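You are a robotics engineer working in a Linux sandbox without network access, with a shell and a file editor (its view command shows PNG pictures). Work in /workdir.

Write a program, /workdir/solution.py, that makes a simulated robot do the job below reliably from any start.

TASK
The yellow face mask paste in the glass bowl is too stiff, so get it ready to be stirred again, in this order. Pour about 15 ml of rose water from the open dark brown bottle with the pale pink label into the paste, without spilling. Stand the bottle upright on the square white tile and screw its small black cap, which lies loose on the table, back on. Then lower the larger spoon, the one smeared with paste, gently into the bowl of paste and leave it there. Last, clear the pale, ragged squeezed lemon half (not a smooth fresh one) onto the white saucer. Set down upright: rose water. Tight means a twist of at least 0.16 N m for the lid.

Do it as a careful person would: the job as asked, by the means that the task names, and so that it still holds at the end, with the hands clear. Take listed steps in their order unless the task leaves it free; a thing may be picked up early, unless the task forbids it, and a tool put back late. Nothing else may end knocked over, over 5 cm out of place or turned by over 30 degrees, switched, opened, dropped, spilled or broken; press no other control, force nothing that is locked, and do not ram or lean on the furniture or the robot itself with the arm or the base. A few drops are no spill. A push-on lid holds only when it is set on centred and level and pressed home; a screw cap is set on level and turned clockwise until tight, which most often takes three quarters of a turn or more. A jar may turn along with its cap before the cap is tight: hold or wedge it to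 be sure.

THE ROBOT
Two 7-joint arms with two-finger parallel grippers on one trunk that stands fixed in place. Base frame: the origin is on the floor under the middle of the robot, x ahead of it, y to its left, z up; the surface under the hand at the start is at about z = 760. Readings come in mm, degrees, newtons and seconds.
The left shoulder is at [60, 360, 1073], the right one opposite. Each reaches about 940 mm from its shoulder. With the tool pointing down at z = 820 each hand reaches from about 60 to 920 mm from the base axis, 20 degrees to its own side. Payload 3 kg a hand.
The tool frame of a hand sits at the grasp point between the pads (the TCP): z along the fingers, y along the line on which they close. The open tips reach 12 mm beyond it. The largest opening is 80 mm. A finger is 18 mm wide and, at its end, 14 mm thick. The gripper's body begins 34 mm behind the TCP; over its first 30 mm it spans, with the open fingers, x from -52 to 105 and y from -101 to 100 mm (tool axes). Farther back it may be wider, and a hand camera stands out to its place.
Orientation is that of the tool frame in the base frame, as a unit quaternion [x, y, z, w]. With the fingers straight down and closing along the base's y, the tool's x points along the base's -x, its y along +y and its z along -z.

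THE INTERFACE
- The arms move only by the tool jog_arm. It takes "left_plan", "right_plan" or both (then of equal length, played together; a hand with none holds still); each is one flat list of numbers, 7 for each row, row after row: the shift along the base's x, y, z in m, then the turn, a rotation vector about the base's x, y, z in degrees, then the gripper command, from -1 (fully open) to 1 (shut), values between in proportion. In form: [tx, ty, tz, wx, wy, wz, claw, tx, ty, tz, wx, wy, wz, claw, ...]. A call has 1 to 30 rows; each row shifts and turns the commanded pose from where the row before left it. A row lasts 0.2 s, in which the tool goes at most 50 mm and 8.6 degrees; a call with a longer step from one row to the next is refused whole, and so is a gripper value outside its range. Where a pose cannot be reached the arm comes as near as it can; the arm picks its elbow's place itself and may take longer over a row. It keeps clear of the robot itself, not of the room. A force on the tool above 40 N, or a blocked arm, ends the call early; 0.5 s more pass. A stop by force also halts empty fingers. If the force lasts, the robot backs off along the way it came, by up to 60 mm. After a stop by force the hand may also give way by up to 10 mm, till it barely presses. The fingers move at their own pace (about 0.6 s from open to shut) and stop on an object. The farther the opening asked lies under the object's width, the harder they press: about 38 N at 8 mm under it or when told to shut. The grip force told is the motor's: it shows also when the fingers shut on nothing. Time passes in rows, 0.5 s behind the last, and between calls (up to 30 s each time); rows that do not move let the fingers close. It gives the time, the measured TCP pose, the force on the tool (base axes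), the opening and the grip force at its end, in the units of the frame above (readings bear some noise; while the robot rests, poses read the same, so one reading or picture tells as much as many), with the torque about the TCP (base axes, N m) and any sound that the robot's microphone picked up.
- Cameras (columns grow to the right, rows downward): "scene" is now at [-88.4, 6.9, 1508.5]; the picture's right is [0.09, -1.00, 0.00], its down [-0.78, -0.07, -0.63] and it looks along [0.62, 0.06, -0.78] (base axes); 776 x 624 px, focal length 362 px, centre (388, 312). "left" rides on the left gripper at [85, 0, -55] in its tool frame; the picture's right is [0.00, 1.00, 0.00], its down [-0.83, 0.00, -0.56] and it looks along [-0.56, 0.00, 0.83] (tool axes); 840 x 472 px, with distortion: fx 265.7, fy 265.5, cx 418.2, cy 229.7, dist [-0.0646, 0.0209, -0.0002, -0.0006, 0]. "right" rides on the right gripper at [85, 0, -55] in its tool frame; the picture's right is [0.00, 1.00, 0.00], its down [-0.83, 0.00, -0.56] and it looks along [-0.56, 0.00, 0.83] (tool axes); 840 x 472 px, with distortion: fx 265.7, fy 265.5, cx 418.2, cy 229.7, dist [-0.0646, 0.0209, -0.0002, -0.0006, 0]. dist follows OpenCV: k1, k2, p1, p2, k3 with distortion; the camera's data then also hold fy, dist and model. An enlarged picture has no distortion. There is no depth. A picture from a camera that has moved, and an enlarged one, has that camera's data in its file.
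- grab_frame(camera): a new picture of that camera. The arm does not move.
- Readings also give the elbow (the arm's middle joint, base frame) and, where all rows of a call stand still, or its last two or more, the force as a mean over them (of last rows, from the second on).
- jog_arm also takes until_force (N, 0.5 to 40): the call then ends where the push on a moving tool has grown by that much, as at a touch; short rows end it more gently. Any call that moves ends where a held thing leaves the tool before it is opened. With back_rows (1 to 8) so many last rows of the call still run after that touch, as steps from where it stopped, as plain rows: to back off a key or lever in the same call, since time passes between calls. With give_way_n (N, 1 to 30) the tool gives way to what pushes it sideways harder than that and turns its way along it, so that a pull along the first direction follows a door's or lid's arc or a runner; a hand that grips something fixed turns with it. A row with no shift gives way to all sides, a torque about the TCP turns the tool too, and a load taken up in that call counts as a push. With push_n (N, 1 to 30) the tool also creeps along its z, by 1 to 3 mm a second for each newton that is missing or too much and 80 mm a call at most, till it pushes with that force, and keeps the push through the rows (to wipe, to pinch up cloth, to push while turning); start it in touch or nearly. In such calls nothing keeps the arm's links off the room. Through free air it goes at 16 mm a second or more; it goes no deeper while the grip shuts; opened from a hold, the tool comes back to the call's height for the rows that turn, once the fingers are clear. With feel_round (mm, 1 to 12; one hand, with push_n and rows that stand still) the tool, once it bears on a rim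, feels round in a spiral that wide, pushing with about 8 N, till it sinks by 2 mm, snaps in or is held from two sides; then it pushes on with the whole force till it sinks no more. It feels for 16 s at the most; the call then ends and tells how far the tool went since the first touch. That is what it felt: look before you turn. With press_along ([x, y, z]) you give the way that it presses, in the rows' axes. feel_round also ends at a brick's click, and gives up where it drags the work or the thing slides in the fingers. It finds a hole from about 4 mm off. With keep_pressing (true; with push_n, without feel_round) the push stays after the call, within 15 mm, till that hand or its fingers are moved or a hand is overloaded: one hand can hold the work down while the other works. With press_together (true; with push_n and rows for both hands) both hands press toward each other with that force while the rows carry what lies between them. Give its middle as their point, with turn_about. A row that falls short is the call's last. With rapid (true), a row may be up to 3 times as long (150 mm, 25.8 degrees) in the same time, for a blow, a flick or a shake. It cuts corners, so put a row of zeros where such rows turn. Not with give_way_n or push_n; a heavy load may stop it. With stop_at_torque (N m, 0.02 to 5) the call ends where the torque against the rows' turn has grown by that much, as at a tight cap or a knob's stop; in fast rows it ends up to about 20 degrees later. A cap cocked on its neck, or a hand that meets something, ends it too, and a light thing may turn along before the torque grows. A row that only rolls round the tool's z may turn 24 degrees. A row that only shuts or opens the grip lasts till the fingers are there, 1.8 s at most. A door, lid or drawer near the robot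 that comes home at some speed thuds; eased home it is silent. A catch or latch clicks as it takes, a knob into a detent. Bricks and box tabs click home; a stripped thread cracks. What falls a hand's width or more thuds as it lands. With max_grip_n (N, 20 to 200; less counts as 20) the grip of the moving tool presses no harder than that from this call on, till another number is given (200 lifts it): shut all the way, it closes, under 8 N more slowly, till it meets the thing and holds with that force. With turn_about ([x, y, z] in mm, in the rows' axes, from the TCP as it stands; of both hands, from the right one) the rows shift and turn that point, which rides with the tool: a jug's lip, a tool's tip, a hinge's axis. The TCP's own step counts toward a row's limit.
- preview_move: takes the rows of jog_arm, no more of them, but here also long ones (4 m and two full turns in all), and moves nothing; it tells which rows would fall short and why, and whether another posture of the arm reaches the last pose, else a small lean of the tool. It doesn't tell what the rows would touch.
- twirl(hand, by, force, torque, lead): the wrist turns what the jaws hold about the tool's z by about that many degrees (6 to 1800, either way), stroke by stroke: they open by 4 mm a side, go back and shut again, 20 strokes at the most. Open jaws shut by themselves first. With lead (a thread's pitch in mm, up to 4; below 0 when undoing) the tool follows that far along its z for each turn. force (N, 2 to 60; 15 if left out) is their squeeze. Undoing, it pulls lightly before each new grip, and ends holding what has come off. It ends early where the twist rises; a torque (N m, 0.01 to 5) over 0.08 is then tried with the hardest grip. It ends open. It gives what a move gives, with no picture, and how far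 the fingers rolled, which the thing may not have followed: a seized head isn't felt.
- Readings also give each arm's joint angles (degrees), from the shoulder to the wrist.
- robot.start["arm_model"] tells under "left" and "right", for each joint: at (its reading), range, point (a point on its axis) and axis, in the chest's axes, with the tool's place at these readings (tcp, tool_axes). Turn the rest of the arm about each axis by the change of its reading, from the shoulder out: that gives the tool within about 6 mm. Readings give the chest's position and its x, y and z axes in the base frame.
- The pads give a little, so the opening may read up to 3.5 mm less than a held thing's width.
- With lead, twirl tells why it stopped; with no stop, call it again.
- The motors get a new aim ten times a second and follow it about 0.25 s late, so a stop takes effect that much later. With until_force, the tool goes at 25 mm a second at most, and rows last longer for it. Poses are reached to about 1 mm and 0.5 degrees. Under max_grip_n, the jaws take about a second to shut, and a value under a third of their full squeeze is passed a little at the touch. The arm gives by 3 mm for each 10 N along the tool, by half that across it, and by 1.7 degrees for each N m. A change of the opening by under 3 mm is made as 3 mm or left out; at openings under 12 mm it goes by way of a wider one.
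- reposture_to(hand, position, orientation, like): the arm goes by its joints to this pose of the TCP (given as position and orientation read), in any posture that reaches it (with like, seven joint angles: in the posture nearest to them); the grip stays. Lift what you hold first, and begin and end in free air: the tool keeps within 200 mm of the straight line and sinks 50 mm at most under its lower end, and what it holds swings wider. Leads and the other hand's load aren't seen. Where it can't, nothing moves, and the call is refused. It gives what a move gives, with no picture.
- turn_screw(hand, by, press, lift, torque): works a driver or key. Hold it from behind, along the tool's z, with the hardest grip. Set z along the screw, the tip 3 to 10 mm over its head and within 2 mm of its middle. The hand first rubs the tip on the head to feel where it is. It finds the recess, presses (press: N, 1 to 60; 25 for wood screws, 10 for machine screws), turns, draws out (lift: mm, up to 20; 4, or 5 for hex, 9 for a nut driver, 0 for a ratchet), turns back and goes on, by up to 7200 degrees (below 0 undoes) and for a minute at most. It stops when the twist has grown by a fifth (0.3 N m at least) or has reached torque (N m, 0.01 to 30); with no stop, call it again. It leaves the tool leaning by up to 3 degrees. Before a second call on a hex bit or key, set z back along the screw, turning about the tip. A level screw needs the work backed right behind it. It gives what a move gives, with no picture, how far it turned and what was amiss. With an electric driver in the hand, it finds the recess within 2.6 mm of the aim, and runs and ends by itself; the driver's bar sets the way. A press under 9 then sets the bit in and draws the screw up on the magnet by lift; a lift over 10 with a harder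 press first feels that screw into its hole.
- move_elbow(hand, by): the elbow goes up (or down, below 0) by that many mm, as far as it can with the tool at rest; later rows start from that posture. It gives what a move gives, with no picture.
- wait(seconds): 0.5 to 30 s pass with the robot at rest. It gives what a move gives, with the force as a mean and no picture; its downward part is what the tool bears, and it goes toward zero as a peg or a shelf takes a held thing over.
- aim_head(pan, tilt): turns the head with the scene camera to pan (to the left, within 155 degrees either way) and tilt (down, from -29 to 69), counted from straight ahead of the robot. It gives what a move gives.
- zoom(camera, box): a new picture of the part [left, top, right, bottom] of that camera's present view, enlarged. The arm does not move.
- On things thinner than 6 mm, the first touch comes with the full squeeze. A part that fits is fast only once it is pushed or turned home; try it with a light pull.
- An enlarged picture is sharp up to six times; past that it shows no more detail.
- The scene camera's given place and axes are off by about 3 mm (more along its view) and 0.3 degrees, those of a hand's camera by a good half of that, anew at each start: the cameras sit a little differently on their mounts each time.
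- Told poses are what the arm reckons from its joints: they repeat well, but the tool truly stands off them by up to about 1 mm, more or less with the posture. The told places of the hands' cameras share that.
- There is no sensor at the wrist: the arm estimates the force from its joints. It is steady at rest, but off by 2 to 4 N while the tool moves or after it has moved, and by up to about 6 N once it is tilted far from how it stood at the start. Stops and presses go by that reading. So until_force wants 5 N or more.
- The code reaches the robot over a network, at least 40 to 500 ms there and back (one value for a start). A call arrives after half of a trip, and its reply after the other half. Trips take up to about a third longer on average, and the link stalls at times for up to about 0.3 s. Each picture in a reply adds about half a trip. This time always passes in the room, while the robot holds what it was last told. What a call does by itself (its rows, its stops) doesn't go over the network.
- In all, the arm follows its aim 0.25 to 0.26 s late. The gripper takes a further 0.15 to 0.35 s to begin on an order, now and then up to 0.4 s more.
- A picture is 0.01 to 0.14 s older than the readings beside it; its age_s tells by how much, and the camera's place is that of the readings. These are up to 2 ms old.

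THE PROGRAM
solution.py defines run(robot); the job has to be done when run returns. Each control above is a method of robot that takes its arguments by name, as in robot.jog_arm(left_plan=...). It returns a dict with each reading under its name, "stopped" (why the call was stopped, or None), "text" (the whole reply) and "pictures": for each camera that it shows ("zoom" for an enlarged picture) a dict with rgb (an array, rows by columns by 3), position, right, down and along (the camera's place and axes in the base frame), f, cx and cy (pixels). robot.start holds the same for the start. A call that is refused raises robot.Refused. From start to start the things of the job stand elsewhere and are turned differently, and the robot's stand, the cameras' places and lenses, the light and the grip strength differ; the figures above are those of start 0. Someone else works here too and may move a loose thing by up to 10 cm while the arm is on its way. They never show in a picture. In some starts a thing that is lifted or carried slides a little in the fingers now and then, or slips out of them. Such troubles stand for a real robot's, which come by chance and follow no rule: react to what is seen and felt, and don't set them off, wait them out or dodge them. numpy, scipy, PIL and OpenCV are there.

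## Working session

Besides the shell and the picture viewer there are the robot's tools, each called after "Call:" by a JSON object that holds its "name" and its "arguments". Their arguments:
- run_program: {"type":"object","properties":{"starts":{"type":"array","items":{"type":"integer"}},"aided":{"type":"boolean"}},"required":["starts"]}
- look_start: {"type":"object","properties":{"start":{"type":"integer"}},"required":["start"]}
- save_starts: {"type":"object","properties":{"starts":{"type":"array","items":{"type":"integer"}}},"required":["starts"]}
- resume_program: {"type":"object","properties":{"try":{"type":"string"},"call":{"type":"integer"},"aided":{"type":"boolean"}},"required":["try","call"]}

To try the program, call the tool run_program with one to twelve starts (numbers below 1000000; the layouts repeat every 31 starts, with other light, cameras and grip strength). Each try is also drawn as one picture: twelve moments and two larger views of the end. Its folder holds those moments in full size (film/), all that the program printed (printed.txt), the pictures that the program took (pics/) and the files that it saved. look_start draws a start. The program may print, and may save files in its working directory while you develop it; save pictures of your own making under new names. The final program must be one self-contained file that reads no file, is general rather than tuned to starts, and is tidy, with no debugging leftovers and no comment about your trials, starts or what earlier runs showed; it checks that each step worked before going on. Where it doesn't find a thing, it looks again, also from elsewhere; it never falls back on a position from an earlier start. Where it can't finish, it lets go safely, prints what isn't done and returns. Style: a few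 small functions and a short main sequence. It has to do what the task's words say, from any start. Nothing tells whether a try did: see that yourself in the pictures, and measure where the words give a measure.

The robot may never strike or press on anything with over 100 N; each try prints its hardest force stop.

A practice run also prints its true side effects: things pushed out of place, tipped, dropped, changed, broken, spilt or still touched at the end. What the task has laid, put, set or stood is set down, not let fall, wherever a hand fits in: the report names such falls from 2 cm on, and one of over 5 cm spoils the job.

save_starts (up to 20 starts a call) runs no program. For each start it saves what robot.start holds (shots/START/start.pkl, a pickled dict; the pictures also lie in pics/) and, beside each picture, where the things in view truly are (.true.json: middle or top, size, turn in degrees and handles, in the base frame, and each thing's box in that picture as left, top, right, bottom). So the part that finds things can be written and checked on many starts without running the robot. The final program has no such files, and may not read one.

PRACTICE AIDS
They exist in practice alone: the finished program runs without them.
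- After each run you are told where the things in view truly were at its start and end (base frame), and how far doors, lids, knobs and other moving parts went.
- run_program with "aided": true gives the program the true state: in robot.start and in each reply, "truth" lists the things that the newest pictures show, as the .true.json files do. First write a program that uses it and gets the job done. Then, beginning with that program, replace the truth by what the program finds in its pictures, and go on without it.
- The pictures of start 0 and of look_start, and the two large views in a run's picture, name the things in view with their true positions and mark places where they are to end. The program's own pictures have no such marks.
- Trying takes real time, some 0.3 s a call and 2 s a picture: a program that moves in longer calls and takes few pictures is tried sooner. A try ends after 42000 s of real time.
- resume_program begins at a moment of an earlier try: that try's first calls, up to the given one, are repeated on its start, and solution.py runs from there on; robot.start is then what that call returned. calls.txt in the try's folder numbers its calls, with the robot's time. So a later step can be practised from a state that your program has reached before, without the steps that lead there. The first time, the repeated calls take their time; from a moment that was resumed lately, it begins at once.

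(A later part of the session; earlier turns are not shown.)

```bash
cd /workdir && cat dev/log.py; cat dev/s6.py; cat dev/s5.py; cat dev/sim.py; cat dev/all.sh; cat dev/edit.py; cat build.sh; nproc
```

```text
# ======== development logging (not part of the final program)
import pickle as _pk, time as _time, traceback as _tb
np.set_printoptions(precision=1, suppress=True, linewidth=220)
_NAMES = {'bottle': 'rose water bottle', 'bowl': 'glass mixing bowl', 'tile': 'white test tile', 'spoon': 'dessert spoon',
          'lemon': 'squeezed lemon half', 'saucer': 'saucer', 'cap': 'cap', 'empty bowl': 'empty glass bowl'}
_G = {'n': 0, 'pic': None, 'truth': {}, 'f': open('log.txt', 'w'), 'rig': None, 'ncall': 0, 'fresh': set()}
def _log(*a):
    r = _G['rig']
    print('%6.1f #%d' % (r.state['t'] if r else 0, _G['ncall']), *a, file=_G['f'], flush=True)
_print = print
def print(*a, **k):
    _print(*a, **k)
    if 'file' not in k: _log('!!', *a)
def _true(name):
    return _G['truth'].get(_NAMES[name])
def _short(t): return t and '%s yaw %s tilt %s z %s' % (t['centre'], t.get('yaw'), t.get('tilt'), t.get('foot_top_z'))
_call = Rig.call
def _c(self, control, **kw):
    _G['rig'] = self; _G['ncall'] += 1
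    o = _call(self, control, **kw)
    if o.get('stopped'): _log('stopped', control, o['stopped'][:150])
    for l in o['text'].split('\n'):
        if any(w in l for w in ('sound', 'heard', 'fall short')): _log('   ', control, l[:170])
    if o.get('pictures'):
        _G['pic'] = list(o['pictures'].values())[0]; _G['n'] += 1
    _G['fresh'] = set()
    for t in o.get('truth') or []:
        n = t['name']
        if n == 'lid':
            if abs(t['size'][0] - 33) > 3: continue
            n = 'cap'
        if n == 'fresh lemon half': continue
        old = _G['truth'].get(n); _G['truth'][n] = t; _G['fresh'].add(n)
        held = [a for a in (self.left, self.right) if a.opening == 0 and np.linalg.norm(a.pose[0] - t['centre']) < 75]
        if held and n in ('rose water bottle', 'cap', 'dessert spoon', 'squeezed lemon half'):
            a = min(held, key=lambda a: np.linalg.norm(a.pose[0] - t['centre'])); p, R = a.pose
            rel = (np.array(t['centre']) - p) @ R
            last = _G.get('rel' + n)
            if last is None or np.linalg.norm(rel - last) > 2.0:
                _log('   in hand', a.side, n, rel, 'tilt', t.get('tilt'), 'pitch %.1f' % np.degrees(np.arctan2(-R[2, 2], R[2, 0])), 'w', a.width); _G['rel' + n] = rel
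        elif old and np.linalg.norm(np.array(old['centre']) - t['centre']) > 2.5:
            _log('   MOVED', n, old['centre'], '->', _short(t)); _G.pop('rel' + n, None)
    return o
Rig.call = _c
def _save(tag, **extra):
    f = '%03d_%s.pkl' % (_G['ncall'], tag.replace(' ', '_'))
    _pk.dump({'pic': _G['pic'], 'truth': dict(_G['truth']), 'state': {k: v for k, v in _G['rig'].state.items() if k not in ('pictures', 'truth')}, **extra}, open(f, 'wb'))
_detect = detect
def detect(picture, name, centre, reach, taken=()):
    s = _detect(picture, name, centre, reach, taken); t = _true(name); e = ''
    if t:
        true = np.array(t['centre'], float) + (61 * heading(t['yaw']) if name == 'spoon' else 0)
        e = 'err %s' % (s.place - true)[:2] + (' dyaw %.0f' % ((s.yaw - t['yaw'] + 180) % 360 - 180) if name == 'spoon' else '')
    cam = 'scene' if picture['position'][2] > 1400 else min((_G['rig'].left, _G['rig'].right), key=lambda a: np.linalg.norm(a.lens['position'] - picture['position'])).side
    _log('see', name, cam, 'reach', reach, s.place[:2], '%.2f' % s.score, e, 'LOW' if s.score < THINGS[name].least else '')
    if reach < 200: _save(f'{name}_{cam}', name=name, centre=centre, reach=reach, sight=tuple(s))
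    return s
_fit = fit
def fit(picture, centre, outlines, *a):
    c, s = _fit(picture, centre, outlines, *a)
    if _G['rig'] is None:
        _log('camera error', (centre - c)[[2, 0, 1]], '%.2f' % s); return c, s
    t = _true('bottle' if len(outlines) == 2 else 'cap')
    _log('mouth' if len(outlines) == 2 else 'captop', c, '%.2f' % s, 'guess', centre, 'true', _short(t)); _save('ring', centre=centre, outlines=outlines, found=c)
    return c, s
_ld = liquid_depth
def liquid_depth(picture, mouth):
    d = _ld(picture, mouth); _log('DEPTH', d and round(d, 2)); _save('depth', mouth=mouth); return d
_choose = Rig.choose
def _ch(self, options, posts, opening):
    t = _time.process_time(); o = _choose(self, options, posts, opening)
    r = o.arm.foresee([o.route], posts, opening)[0]
    _log('choose', len(options), o.arm.side, 'rating %.2f cost %.2f' % (r, o.cost), 'yaw %.0f pitch %.0f' % (bearing(o.route[-1][1][:, 1]) + 90, np.degrees(np.arctan2(-o.route[-1][1][2, 2], o.route[-1][1][2, 0]))), '%.1fs' % (_time.process_time() - t))
    return o
Rig.choose = _ch
def _wrap(name, show=lambda a, r: ''):
    f = globals()[name]
    def g(*a, **k):
        r = f(*a, **k); _log(name, show(a, r)); return r
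    globals()[name] = g
_wrap('tilt_bottle', lambda a, r: 'ANGLE %.1f mouth %s' % (a[2], a[1]))
_wrap('stroke', lambda a, r: 'angle %d twist %.2f cap %s bottle %s' % (a[2], r, _short(_true('cap')), _short(_true('bottle'))))
_wrap('release', lambda a, r: '%s %s' % (a[0].side, a[0].pose[0]))
_shut = Arm.shut
def _sh(self, *a):
    try: return _shut(self, *a)
    finally: _log('shut', self.side, self.width, self.read('gripper_force'))
Arm.shut = _sh
for _k, _f in list(STEPS.items()):
    def _g(rig, k=_k, f=_f):
        _log('==== STEP', k); f(rig); _log('==== done', k)
    STEPS[_k] = _g
_run = run
def run(robot):
    try: _run(robot)
    except Exception:
        _log(_tb.format_exc()); raise
    finally:
        r = _G['rig']; r.zoom('scene', MIDDLE, 400); _save('end')
        _log('END', {n: _short(_true(n)) for n in ('bottle', 'cap', 'tile', 'spoon', 'bowl', 'lemon', 'saucer')})
exec(open('/workdir/dev/sim.py').read())
import traceback, collections
def ch(self, options, posts, opening, *a, f=Rig.choose, **k):
    try: return f(self, options, posts, opening, *a, **k)
    except Trouble:
        W = [(why(o.arm, o.route, posts, opening), round(bearing(o.route[0][1][:, 2]))) for o in options[::max(1, len(options) // 36)]]
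        print('   NONE', sys._getframe(1).f_code.co_qualname, 'L', self.left.pose[0], 'R', self.right.pose[0]); print('     ', ' '.join('%d:%s@%d' % (y, w[1], w[2]) for w, y in W)); raise
Rig.choose = ch
for n in map(int, sys.argv[1].split(',')):
    rig = make(n); rig.robot.depth = 62; print(n, {k: v[0][:2] for k, v in rig.robot.W.items() if k in ('bottle', 'bowl', 'tile', 'cap')})
    try:
        for f in list(STEPS.values())[:3]: f(rig)
    except Trouble as t:
        print('   ', t, [f.name for f in traceback.extract_tb(t.__traceback__)][1:], np.degrees(rig.left.joints).round(), rig.left.pose[0], np.degrees(rig.right.joints).round())
exec(open('/workdir/dev/sim.py').read())
seed = int(sys.argv[2]) if len(sys.argv) > 2 else 0
for n in map(int, sys.argv[1].split(',')) if len(sys.argv) > 1 and sys.argv[1] != 'all' else range(31):
    rig = make(n); rig.robot.depth = 62; W = rig.robot.W; moved = ''
    if seed:
        rng = np.random.default_rng(seed * 100 + n)
        for name in rng.choice(['bottle', 'bowl', 'tile', 'spoon', 'lemon', 'saucer', 'cap'], 3, replace=False):
            for _ in range(50):
                p = W[name][0] + rng.uniform(40, 100) * heading(rng.uniform(0, 360))
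                mine = [p - b * heading(W[name][1]) for b in (range(0, 150, 20) if name == 'spoon' else [0])]
                rest = [(q - b * heading(y), THINGS[k].radius) for k, (q, y) in W.items() if k != name for b in (range(0, 150, 20) if k == 'spoon' else [0])] + [(c, c[2]) for c in rig.robot.clutter]
                if all(apart(m, q) > r + THINGS[name].radius + 35 for m in mine for q, r in rest) and 300 < p[0] < 900 and np.hypot(*p[:2]) < max(920, np.hypot(*W[name][0][:2])): W[name][0] = p; moved += ' %s%s' % (name, p[:2].round()); break
    for f in STEPS.values():
        try: f(rig)
        except Trouble as t: rig.robot.log.append('!!' + str(t)); clear_hands(rig)
    short = [l.replace('lay_spoon.', 'S').replace('clear_lemon.', 'L').replace('plan_', '').replace('grip_bottle.plan', 'gb').replace('tilt_bottle.plan', 'tilt').replace('stand_bottle.plan', 'stand').replace('take_cap.plan', 'cap').replace('<lambda>', 'lay') for l in rig.robot.log if not l.endswith('1.00') and not l.endswith('0.99')]
    print(n, *short, moved, flush=True)
"""Offline kinematic stand-in: runs the steps with true places, to check the planning on all layouts."""
import sys, time; sys.path.insert(0, '/workdir/dev')
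from layouts import layout, start
for f in ('a_motion', 'b_vision', 'c_rig', 'd_steps'):
    exec(compile(open(f'/workdir/src/{f}.py').read(), f'/workdir/src/{f}.py', 'exec'))
np.set_printoptions(precision=1, suppress=True, linewidth=200)
mounting_error = lambda p: np.zeros(3)
def world(n, rng=None):
    T = layout(n); c = np.array(T['squeezed lemon half']['centre'][:2]) - (178, 115)
    W = {k: [at(T[v]['centre'], TABLE), T[v].get('yaw', 0)] for k, v in dict(bottle='rose water bottle', bowl='glass mixing bowl', tile='white test tile', spoon='dessert spoon', lemon='squeezed lemon half', saucer='saucer').items()}
    W['cap'] = [at(c, TABLE), 0]; W['spoon'][0] += 61 * heading(W['spoon'][1]); W['empty bowl'] = [at(c + (185, 465), TABLE), 0]
    clutter = [(c[0] + x, c[1] + y, r, 760 + h) for x, y, r, h in [(45, -445, 15, 14), (-85, -465, 56, 96), (35, -595, 32, 86), (-80, -585, 45, 105), (170, -560, 74, 85), (345, -365, 40, 45), (210, -570, 42, 57), (25, 475, 41, 55), (175, 590, 44, 95)]]
    return W, clutter
class Refused(Exception): pass
class Fake:
    Refused = Refused
    def __init__(s, n):
        s.start = start(n); s.rig = None; s.t = 0; s.W, s.clutter = world(n); s.held = {}; s.depth = 50; s.log = []
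    def jog_arm(s, **kw):
        out = {'stopped': None, 'text': ''}
        for side in ('left', 'right'):
            if side + '_plan' not in kw: continue
            a = getattr(s.rig, side); rows = np.reshape(kw[side + '_plan'], (-1, 7)); assert len(rows) <= 30
            p, R = a.pose; q = a.joints[None]; p0, R0 = a.forward(q)[:2]; dp = p - p0[0]; dR = R0[0].T @ R
            for r in rows:
                assert np.linalg.norm(r[:3]) <= 0.05 and np.linalg.norm(r[3:6]) <= 8.6
                p = p + 1000 * r[:3]; R = spin(r[3:6], 1) @ R
                q, miss = a.solve(q, (p - dp)[None], (R @ dR.T)[None]); s.t += 0.2
            if miss[0] > 1:
                p1, R1 = a.forward(q)[:2]; p, R = p1[0] + dp, R1[0] @ dR
            w = (1 - rows[-1, 6]) * 40
            if w < 1:
                if side not in s.held:
                    d = {k: apart(v[0] - (96 * heading(v[1]) if k == 'spoon' else 0), p) for k, v in s.W.items() if k in ('bottle', 'cap', 'spoon', 'lemon') and not (k == 'bottle' and side == 'left' and p[2] > 850) and not (k == 'cap' and side == 'right' and 0)}
                    k = min(d, key=d.get); s.held[side] = k, (s.W[k][0] - p) @ R, heading(s.W[k][1]) @ R
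                k, rel, h = s.held[side]; s.W[k] = [p + R @ rel, bearing(R @ h)]; w = dict(bottle=42, cap=32, spoon=9, lemon=41)[k]
            else: s.held.pop(side, None)
            out.update({side + '_position': p, side + '_orientation': Rotation.from_matrix(R).as_quat(), side + '_joint angles': np.degrees(q[0]), side + '_width': w})
        s.t += 0.8; out['t'] = s.t
        return out
    def preview_move(s, **kw): return {'text': ''}
    def wait(s, **kw): return {}
    def aim_head(s, **kw): return {}
    def reposture_to(s, hand, position, orientation, like):
        a = getattr(s.rig, hand); q = np.radians(like)[None]; R = Rotation.from_quat(orientation).as_matrix()
        for _ in range(10): q, miss = a.solve(q, np.array(position)[None], R[None])
        s.log.append('REPOSTURE ' + hand)
        return {hand + '_joint angles': np.degrees(q[0]), hand + '_position': position, hand + '_orientation': orientation, 'stopped': None, 'text': ''}
def _inspect(self, name, camera, place):
    p, yaw = self.robot.W[name]
    return Sight(at(p, self.floors[name]), yaw, 0.9) if apart(p, place) < 25 else Sight(place, 0, 0)
Rig.inspect = _inspect
Rig.scan = lambda self, name, camera, centre, reach, picture=None: _inspect(self, name, camera, self.robot.W[name][0])
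Rig.zoom = Rig.photo = lambda self, *a, **k: {'rgb': 0}
obstacles = lambda pictures, known: list(RIG.robot.clutter)
_choose = Rig.choose
def _ch(self, options, posts, opening, *a, **k):
    t = time.process_time(); who = sys._getframe(1).f_code.co_qualname.replace('.<locals>', '')
    try: o = _choose(self, options, posts, opening, *a, **k)
    except Trouble:
        self.robot.log.append(f'{who}:NONE'); raise
    r = o.arm.foresee([o.route], posts, opening)[0]
    self.robot.log.append('%s:%s%.2f' % (who, o.arm.side[0], r)); self.robot.cpu = max(getattr(self.robot, 'cpu', 0), time.process_time() - t); self.robot.last = o
    return o
Rig.choose = _ch
def make(n):
    global RIG
    robot = Fake(n); RIG = robot.rig = Rig(robot); return RIG
def why(arm, route, posts, opening):
    q = arm.joints[None]; p, r = arm.forward(q)[:2]
    others, their = arm.other.body(arm.other.joints[None], arm.other.width); worst = (9,)
    for i, pose in enumerate(arm.way(route[0]) + route[1:]):
        shift = pose[0] - p; turn = Rotation.from_matrix(pose[1] @ r.mT).as_rotvec()
        count = int(max(np.linalg.norm(shift) / 50, np.linalg.norm(turn) / 0.25)) + 1
        for _ in range(count):
            p, r = p + shift / count, Rotation.from_rotvec(turn / count).as_matrix() @ r
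            q, miss = arm.solve(q, p, r); c, rad = arm.body(q, opening)
            free = np.minimum(q - arm.limits[:, 0], arm.limits[:, 1] - q)[0]
            pad = rad + 20 * (rad > 40); gaps = np.linalg.norm(c[:, :, None] - others, axis=3) - pad - pad[:, None]
            terms = {'j%d' % (free.argmin() + 1): np.degrees(free.min()) / 20, 'stretch': np.degrees(q[0, 3] - 0.7) / 20, 'miss': 1.5 - miss[0] / 2, 'room': room(c, rad, posts)[0] / 20, 'other': gaps.min() / 10}
            k = min(terms, key=terms.get)
            if terms[k] < worst[0]: worst = (round(float(terms[k]), 2), k, i - 4, np.degrees(q[0]).round(), p[0].round())
        if worst[0] < -0.3: break
    return worst
def find_ring(rig, guess, radii):
    return np.array(guess, float) if len(radii) == 2 else np.array(guess, float) - 0 * UP
def liquid_depth(picture, mouth): return RIG.robot.depth
_tb = tilt_bottle
def tilt_bottle(rig, mouth, angle):
    _tb(rig, mouth, angle); o = rig.robot.last; rig.robot.log.append('yaw%.0f/c%.1f' % (bearing(o.route[0][1][:, 2]), o.cost)); rig.robot.depth = (angle - 53.5) * 2.3
def stroke_(rig, start, angle, f=stroke):
    f(rig, start, angle); rig.robot.W['cap'][0] = rig.robot.W['bottle'][0] + 90 * UP; return 0.3
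stroke = stroke_
#!/bin/bash
cd /workdir; export OMP_NUM_THREADS=1 OPENBLAS_NUM_THREADS=1
python dev/s5.py 0,1,2,3,4,5,6,7,8,9,10,11,12,13,14,15 $1 > /tmp/a.txt 2>&1 &
python dev/s5.py 16,17,18,19,20,21,22,23,24,25,26,27,28,29,30 $1 > /tmp/b.txt 2>&1; wait; cat /tmp/a.txt /tmp/b.txt
A, B, C, D = ('/workdir/src/%s.py' % n for n in ('a_motion', 'b_vision', 'c_rig', 'd_steps'))
def sub(path, old, new):
    s = open(path).read(); assert s.count(old) == 1, (path, old, s.count(old)); open(path, 'w').write(s.replace(old, new))
def swap(path, a, b, new):
    s = open(path).read(); i = s.index(a); j = s.index(b, i) if b else len(s); open(path, 'w').write(s[:i] + new + s[j:])
#!/bin/bash
cd /workdir; cat src/a_motion.py src/b_vision.py src/c_rig.py src/d_steps.py "$@" > solution.py; python -m py_compile solution.py && wc -l solution.py
2
```

```bash
cd /workdir && ./build.sh dev/log.py && OMP_NUM_THREADS=1 timeout 500 python dev/s6.py 8,10,26,28
```

```text
1135 solution.py
8 {'bottle': array([589., -31.]), 'bowl': array([830., -14.]), 'tile': array([ 467., -246.]), 'cap': array([390.,  10.])}
   NONE cap_bottle L [ 400.  440. 1120.] R [ 467. -246.  817.]
      -60:miss@0 -50:other@2 -40:miss@0 -30:other@0 -20:other@0 -10:other@0 0:other@0 10:other@0 20:other@0
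    there is no free way for the hand ['cap_bottle', 'ch', '_ch', 'choose'] [ -1. -38. -10. 147.  -7.  71. -32.] [ 400.  440. 1120.] [ 31.  47. -29. 103.  36. 107.   1.]
10 {'bottle': array([ 789., -266.]), 'bowl': array([ 658., -287.]), 'tile': array([ 495., -322.]), 'cap': array([ 540., -140.])}
   NONE cap_bottle L [ 400.  440. 1120.] R [ 495. -322.  817.]
      -60:other@0 -50:other@0 -40:other@0 -30:other@0 -20:other@0 -10:other@0 0:other@0 10:other@0 20:other@0
    there is no free way for the hand ['cap_bottle', 'ch', '_ch', 'choose'] [ -2. -39.  -9. 147.  -6.  72. -33.] [ 400.  440. 1120.] [ 14.  48. -19.  96.  25. 107.   2.]
26 {'bottle': array([ 638., -123.]), 'bowl': array([852.,  36.]), 'tile': array([ 540., -251.]), 'cap': array([490.,  10.])}
   NONE cap_bottle L [ 400.  440. 1120.] R [ 540. -251.  817.]
      -70:miss@0 -60:miss@0 -50:other@2 -40:miss@0 -30:other@2 -20:other@2 -10:other@0 0:other@0 10:other@0
    there is no free way for the hand ['cap_bottle', 'ch', '_ch', 'choose'] [-12. -38.  -1. 147.  -0.  71. -38.] [ 400.  440. 1120.] [ 18.  53. -22.  89.  41. 110.  11.]
28 {'bottle': array([ 731., -128.]), 'bowl': array([ 826., -197.]), 'tile': array([ 479., -354.]), 'cap': array([ 490., -140.])}
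```

Call:
{"name": "run_program", "arguments": {"starts": [31,32,33], "aided": true}}

```text
start 31: the program ran to its end; ended at 588 s after 378 calls; force stops 0; side effects: none; picture: runs/023_start31/film.png
truly, at the start (base frame, mm): rose water bottle middle [430.0, -94.0, 811.0], turned 88.0 degrees; glass mixing bowl middle [782.0, -180.0, 784.0], turned 173.0 degrees; white test tile middle [605.0, -195.0, 763.0], turned -4.0 degrees; dessert spoon middle [550.0, 265.0, 767.0], turned -158.0 degrees; squeezed lemon half middle [618.0, 75.0, 775.0]; saucer middle [738.0, 216.0, 770.0], turned -84.0 degrees; teaspoon middle [485.0, -485.0, 767.0], turned 98.0 degrees; fresh lemon half middle [785.0, -405.0, 774.0]; lid middle [355.0, -505.0, 841.0], turned 110.0 degrees; lid middle [440.0, -40.0, 770.0], turned 90.0 degrees; dial middle [465.0, 435.0, 808.0], turned to 0.0 degrees (shut 0.0, open 355.0); cornflour tub middle [355.0, -505.0, 801.0], turned 110.0 degrees
truly, at the end (base frame, mm): rose water bottle middle [606.0, -194.0, 818.0], turned 88.0 degrees; glass mixing bowl middle [782.0, -180.0, 784.0], turned 173.0 degrees; white test tile middle [605.0, -195.0, 763.0], turned -4.0 degrees; dessert spoon middle [568.0, 273.0, 767.0], turned -158.0 degrees; squeezed lemon half middle [618.0, 75.0, 775.0]; saucer middle [738.0, 216.0, 770.0], turned -84.0 degrees; lid middle [355.0, -505.0, 841.0], turned 110.0 degrees; dial middle [465.0, 435.0, 808.0], turned to 0.0 degrees (shut 0.0, open 355.0); lid middle [360.0, -625.0, 852.0], turned 125.0 degrees; cornflour tub middle [355.0, -505.0, 801.0], turned 110.0 degrees; kitchen timer middle [465.0, 435.0, 777.0], turned 70.0 degrees; lid middle [475.0, -635.0, 829.0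], turned 130.0 degrees; teaspoon middle [485.0, -485.0, 767.0], turned 98.0 degrees; lid middle [615.0, 550.0, 842.0], turned 90.0 degrees; honey jar middle [360.0, -625.0, 808.0], turned 125.0 degrees; kitchen scale middle [415.0, 585.0, 769.0], turned 90.0 degrees
truly, parts that move: dial turns from 0 (shut) to 355 (open) degrees: 0 at the start, 0 to 0 on the way, 0 at the end; kitchen scale tare button slides from 0 (shut) to 2 (open) mm: -0 at the start, -0 to -0 on the way, -0 at the end
Trying to lay the spoon in the bowl: the bowl is no longer to be seen where it was
Trying to lay the spoon in the bowl: the bowl is nowhere to be seen
Trying to lay the spoon in the bowl: the bowl is nowhere to be seen
Trying to lay the spoon in the bowl: the bowl is nowhere to be seen
Not done: lay the spoon in the bowl; clear the lemon onto the saucer

start 32: the program ran to its end; ended at 429 s after 210 calls; force stops 0; side effects: none; picture: runs/023_start32/film.png
truly, at the start (base frame, mm): rose water bottle middle [594.0, -227.0, 811.0], turned 132.0 degrees; glass mixing bowl middle [820.0, -79.0, 784.0], turned 73.0 degrees; white test tile middle [508.0, -89.0, 763.0], turned 178.0 degrees; dessert spoon middle [591.0, 180.0, 767.0], turned 167.0 degrees; squeezed lemon half middle [568.0, 25.0, 775.0]; saucer middle [826.0, 137.0, 770.0], turned 96.0 degrees; empty glass bowl middle [575.0, 375.0, 784.0], turned 90.0 degrees; dial middle [415.0, 385.0, 808.0], turned to 0.0 degrees (shut 0.0, open 355.0); lid middle [390.0, -90.0, 770.0], turned 90.0 degrees; teaspoon middle [435.0, -535.0, 767.0], turned 98.0 degrees; kitchen timer middle [415.0, 385.0, 777.0], turned 70.0 degrees; lid middle [565.0, 500.0, 842.0], turned 90.0 degrees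; lid middle [305.0, -555.0, 841.0], turned 110.0 degrees; fresh lemon half middle [735.0, -455.0, 774.0]
truly, at the end (base frame, mm): rose water bottle middle [508.0, -87.0, 818.0], turned 131.0 degrees; glass mixing bowl middle [820.0, -79.0, 784.0], turned 73.0 degrees; white test tile middle [508.0, -89.0, 763.0], turned 178.0 degrees; dessert spoon middle [777.0, -55.0, 803.0], turned -30.0 degrees; squeezed lemon half middle [824.0, 140.0, 779.0]; saucer middle [826.0, 137.0, 770.0], turned 96.0 degrees; lid middle [305.0, -555.0, 841.0], turned 110.0 degrees; dial middle [415.0, 385.0, 808.0], turned to 0.0 degrees (shut 0.0, open 355.0); lid middle [565.0, 500.0, 842.0], turned 90.0 degrees; kitchen timer middle [415.0, 385.0, 777.0], turned 70.0 degrees; cornflour tub middle [305.0, -555.0, 801.0], turned 110.0 degrees; teaspoon middle [435.0, -535.0, 767.0], turned 98.0 degrees; kitchen scale middle [365.0, 535.0, 769.0], turned 90.0 degrees; lid middle [310.0, -675.0, 852.0], turned 125.0 degrees; small glass jar middle [565.0, 500.0, 803.0], turned 90.0 degrees; kitchen scale tare button middle [451.0, 590.0, 779.0], slid to -0.0 (shut 0.0, open 2.0)
truly, parts that move: dial turns from 0 (shut) to 355 (open) degrees: 0 at the start, 0 to 0 on the way, 0 at the end; kitchen scale tare button slides from 0 (shut) to 2 (open) mm: -0 at the start, -0 to -0 on the way, -0 at the end
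Done.

start 33: the program ran to its end; ended at 377 s after 206 calls; force stops 0; side effects: none; picture: runs/023_start33/film.png
truly, at the start (base frame, mm): rose water bottle middle [569.0, -248.0, 811.0], turned 38.0 degrees; glass mixing bowl middle [816.0, -71.0, 784.0], turned 4.0 degrees; white test tile middle [512.0, -106.0, 763.0], turned 52.0 degrees; dessert spoon middle [371.0, 127.0, 767.0], turned -82.0 degrees; squeezed lemon half middle [568.0, 25.0, 775.0]; saucer middle [776.0, 176.0, 770.0], turned -129.0 degrees; empty glass bowl middle [575.0, 375.0, 784.0], turned 90.0 degrees; lid middle [390.0, -90.0, 770.0], turned 90.0 degrees; lid middle [565.0, 500.0, 842.0], turned 90.0 degrees; teaspoon middle [435.0, -535.0, 767.0], turned 98.0 degrees; dial middle [415.0, 385.0, 808.0], turned to 0.0 degrees (shut 0.0, open 355.0); lid middle [305.0, -555.0, 841.0], turned 110.0 degrees; kitchen timer middle [415.0, 385.0, 777.0], turned 70.0 degrees; small glass jar middle [565.0, 500.0, 803.0], turned 90.0 degrees; fresh lemon half middle [735.0, -455.0, 774.0]; cornflour tub middle [305.0, -555.0, 801.0], turned 110.0 degrees
truly, at the end (base frame, mm): rose water bottle middle [513.0, -105.0, 818.0], turned 23.0 degrees; glass mixing bowl middle [816.0, -71.0, 784.0], turned 4.0 degrees; white test tile middle [512.0, -106.0, 763.0], turned 52.0 degrees; dessert spoon middle [770.0, -56.0, 803.0], turned -19.0 degrees; squeezed lemon half middle [776.0, 181.0, 779.0]; saucer middle [776.0, 179.0, 770.0], turned -129.0 degrees; lid middle [305.0, -555.0, 841.0], turned 110.0 degrees; dial middle [415.0, 385.0, 808.0], turned to 0.0 degrees (shut 0.0, open 355.0); lid middle [565.0, 500.0, 842.0], turned 90.0 degrees; kitchen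 timer middle [415.0, 385.0, 777.0], turned 70.0 degrees; cornflour tub middle [305.0, -555.0, 801.0], turned 110.0 degrees; teaspoon middle [435.0, -535.0, 767.0], turned 98.0 degrees; kitchen scale middle [365.0, 535.0, 769.0], turned 90.0 degrees; lid middle [310.0, -675.0, 852.0], turned 125.0 degrees; small glass jar middle [565.0, 500.0, 803.0], turned 90.0 degrees; kitchen scale tare button middle [451.0, 590.0, 779.0], slid to -0.0 (shut 0.0, open 2.0)
truly, parts that move: dial turns from 0 (shut) to 355 (open) degrees: 0 at the start, 0 to 0 on the way, 0 at the end; kitchen scale tare button slides from 0 (shut) to 2 (open) mm: -0 at the start, -0 to -0 on the way, -0 at the end
Done.
```

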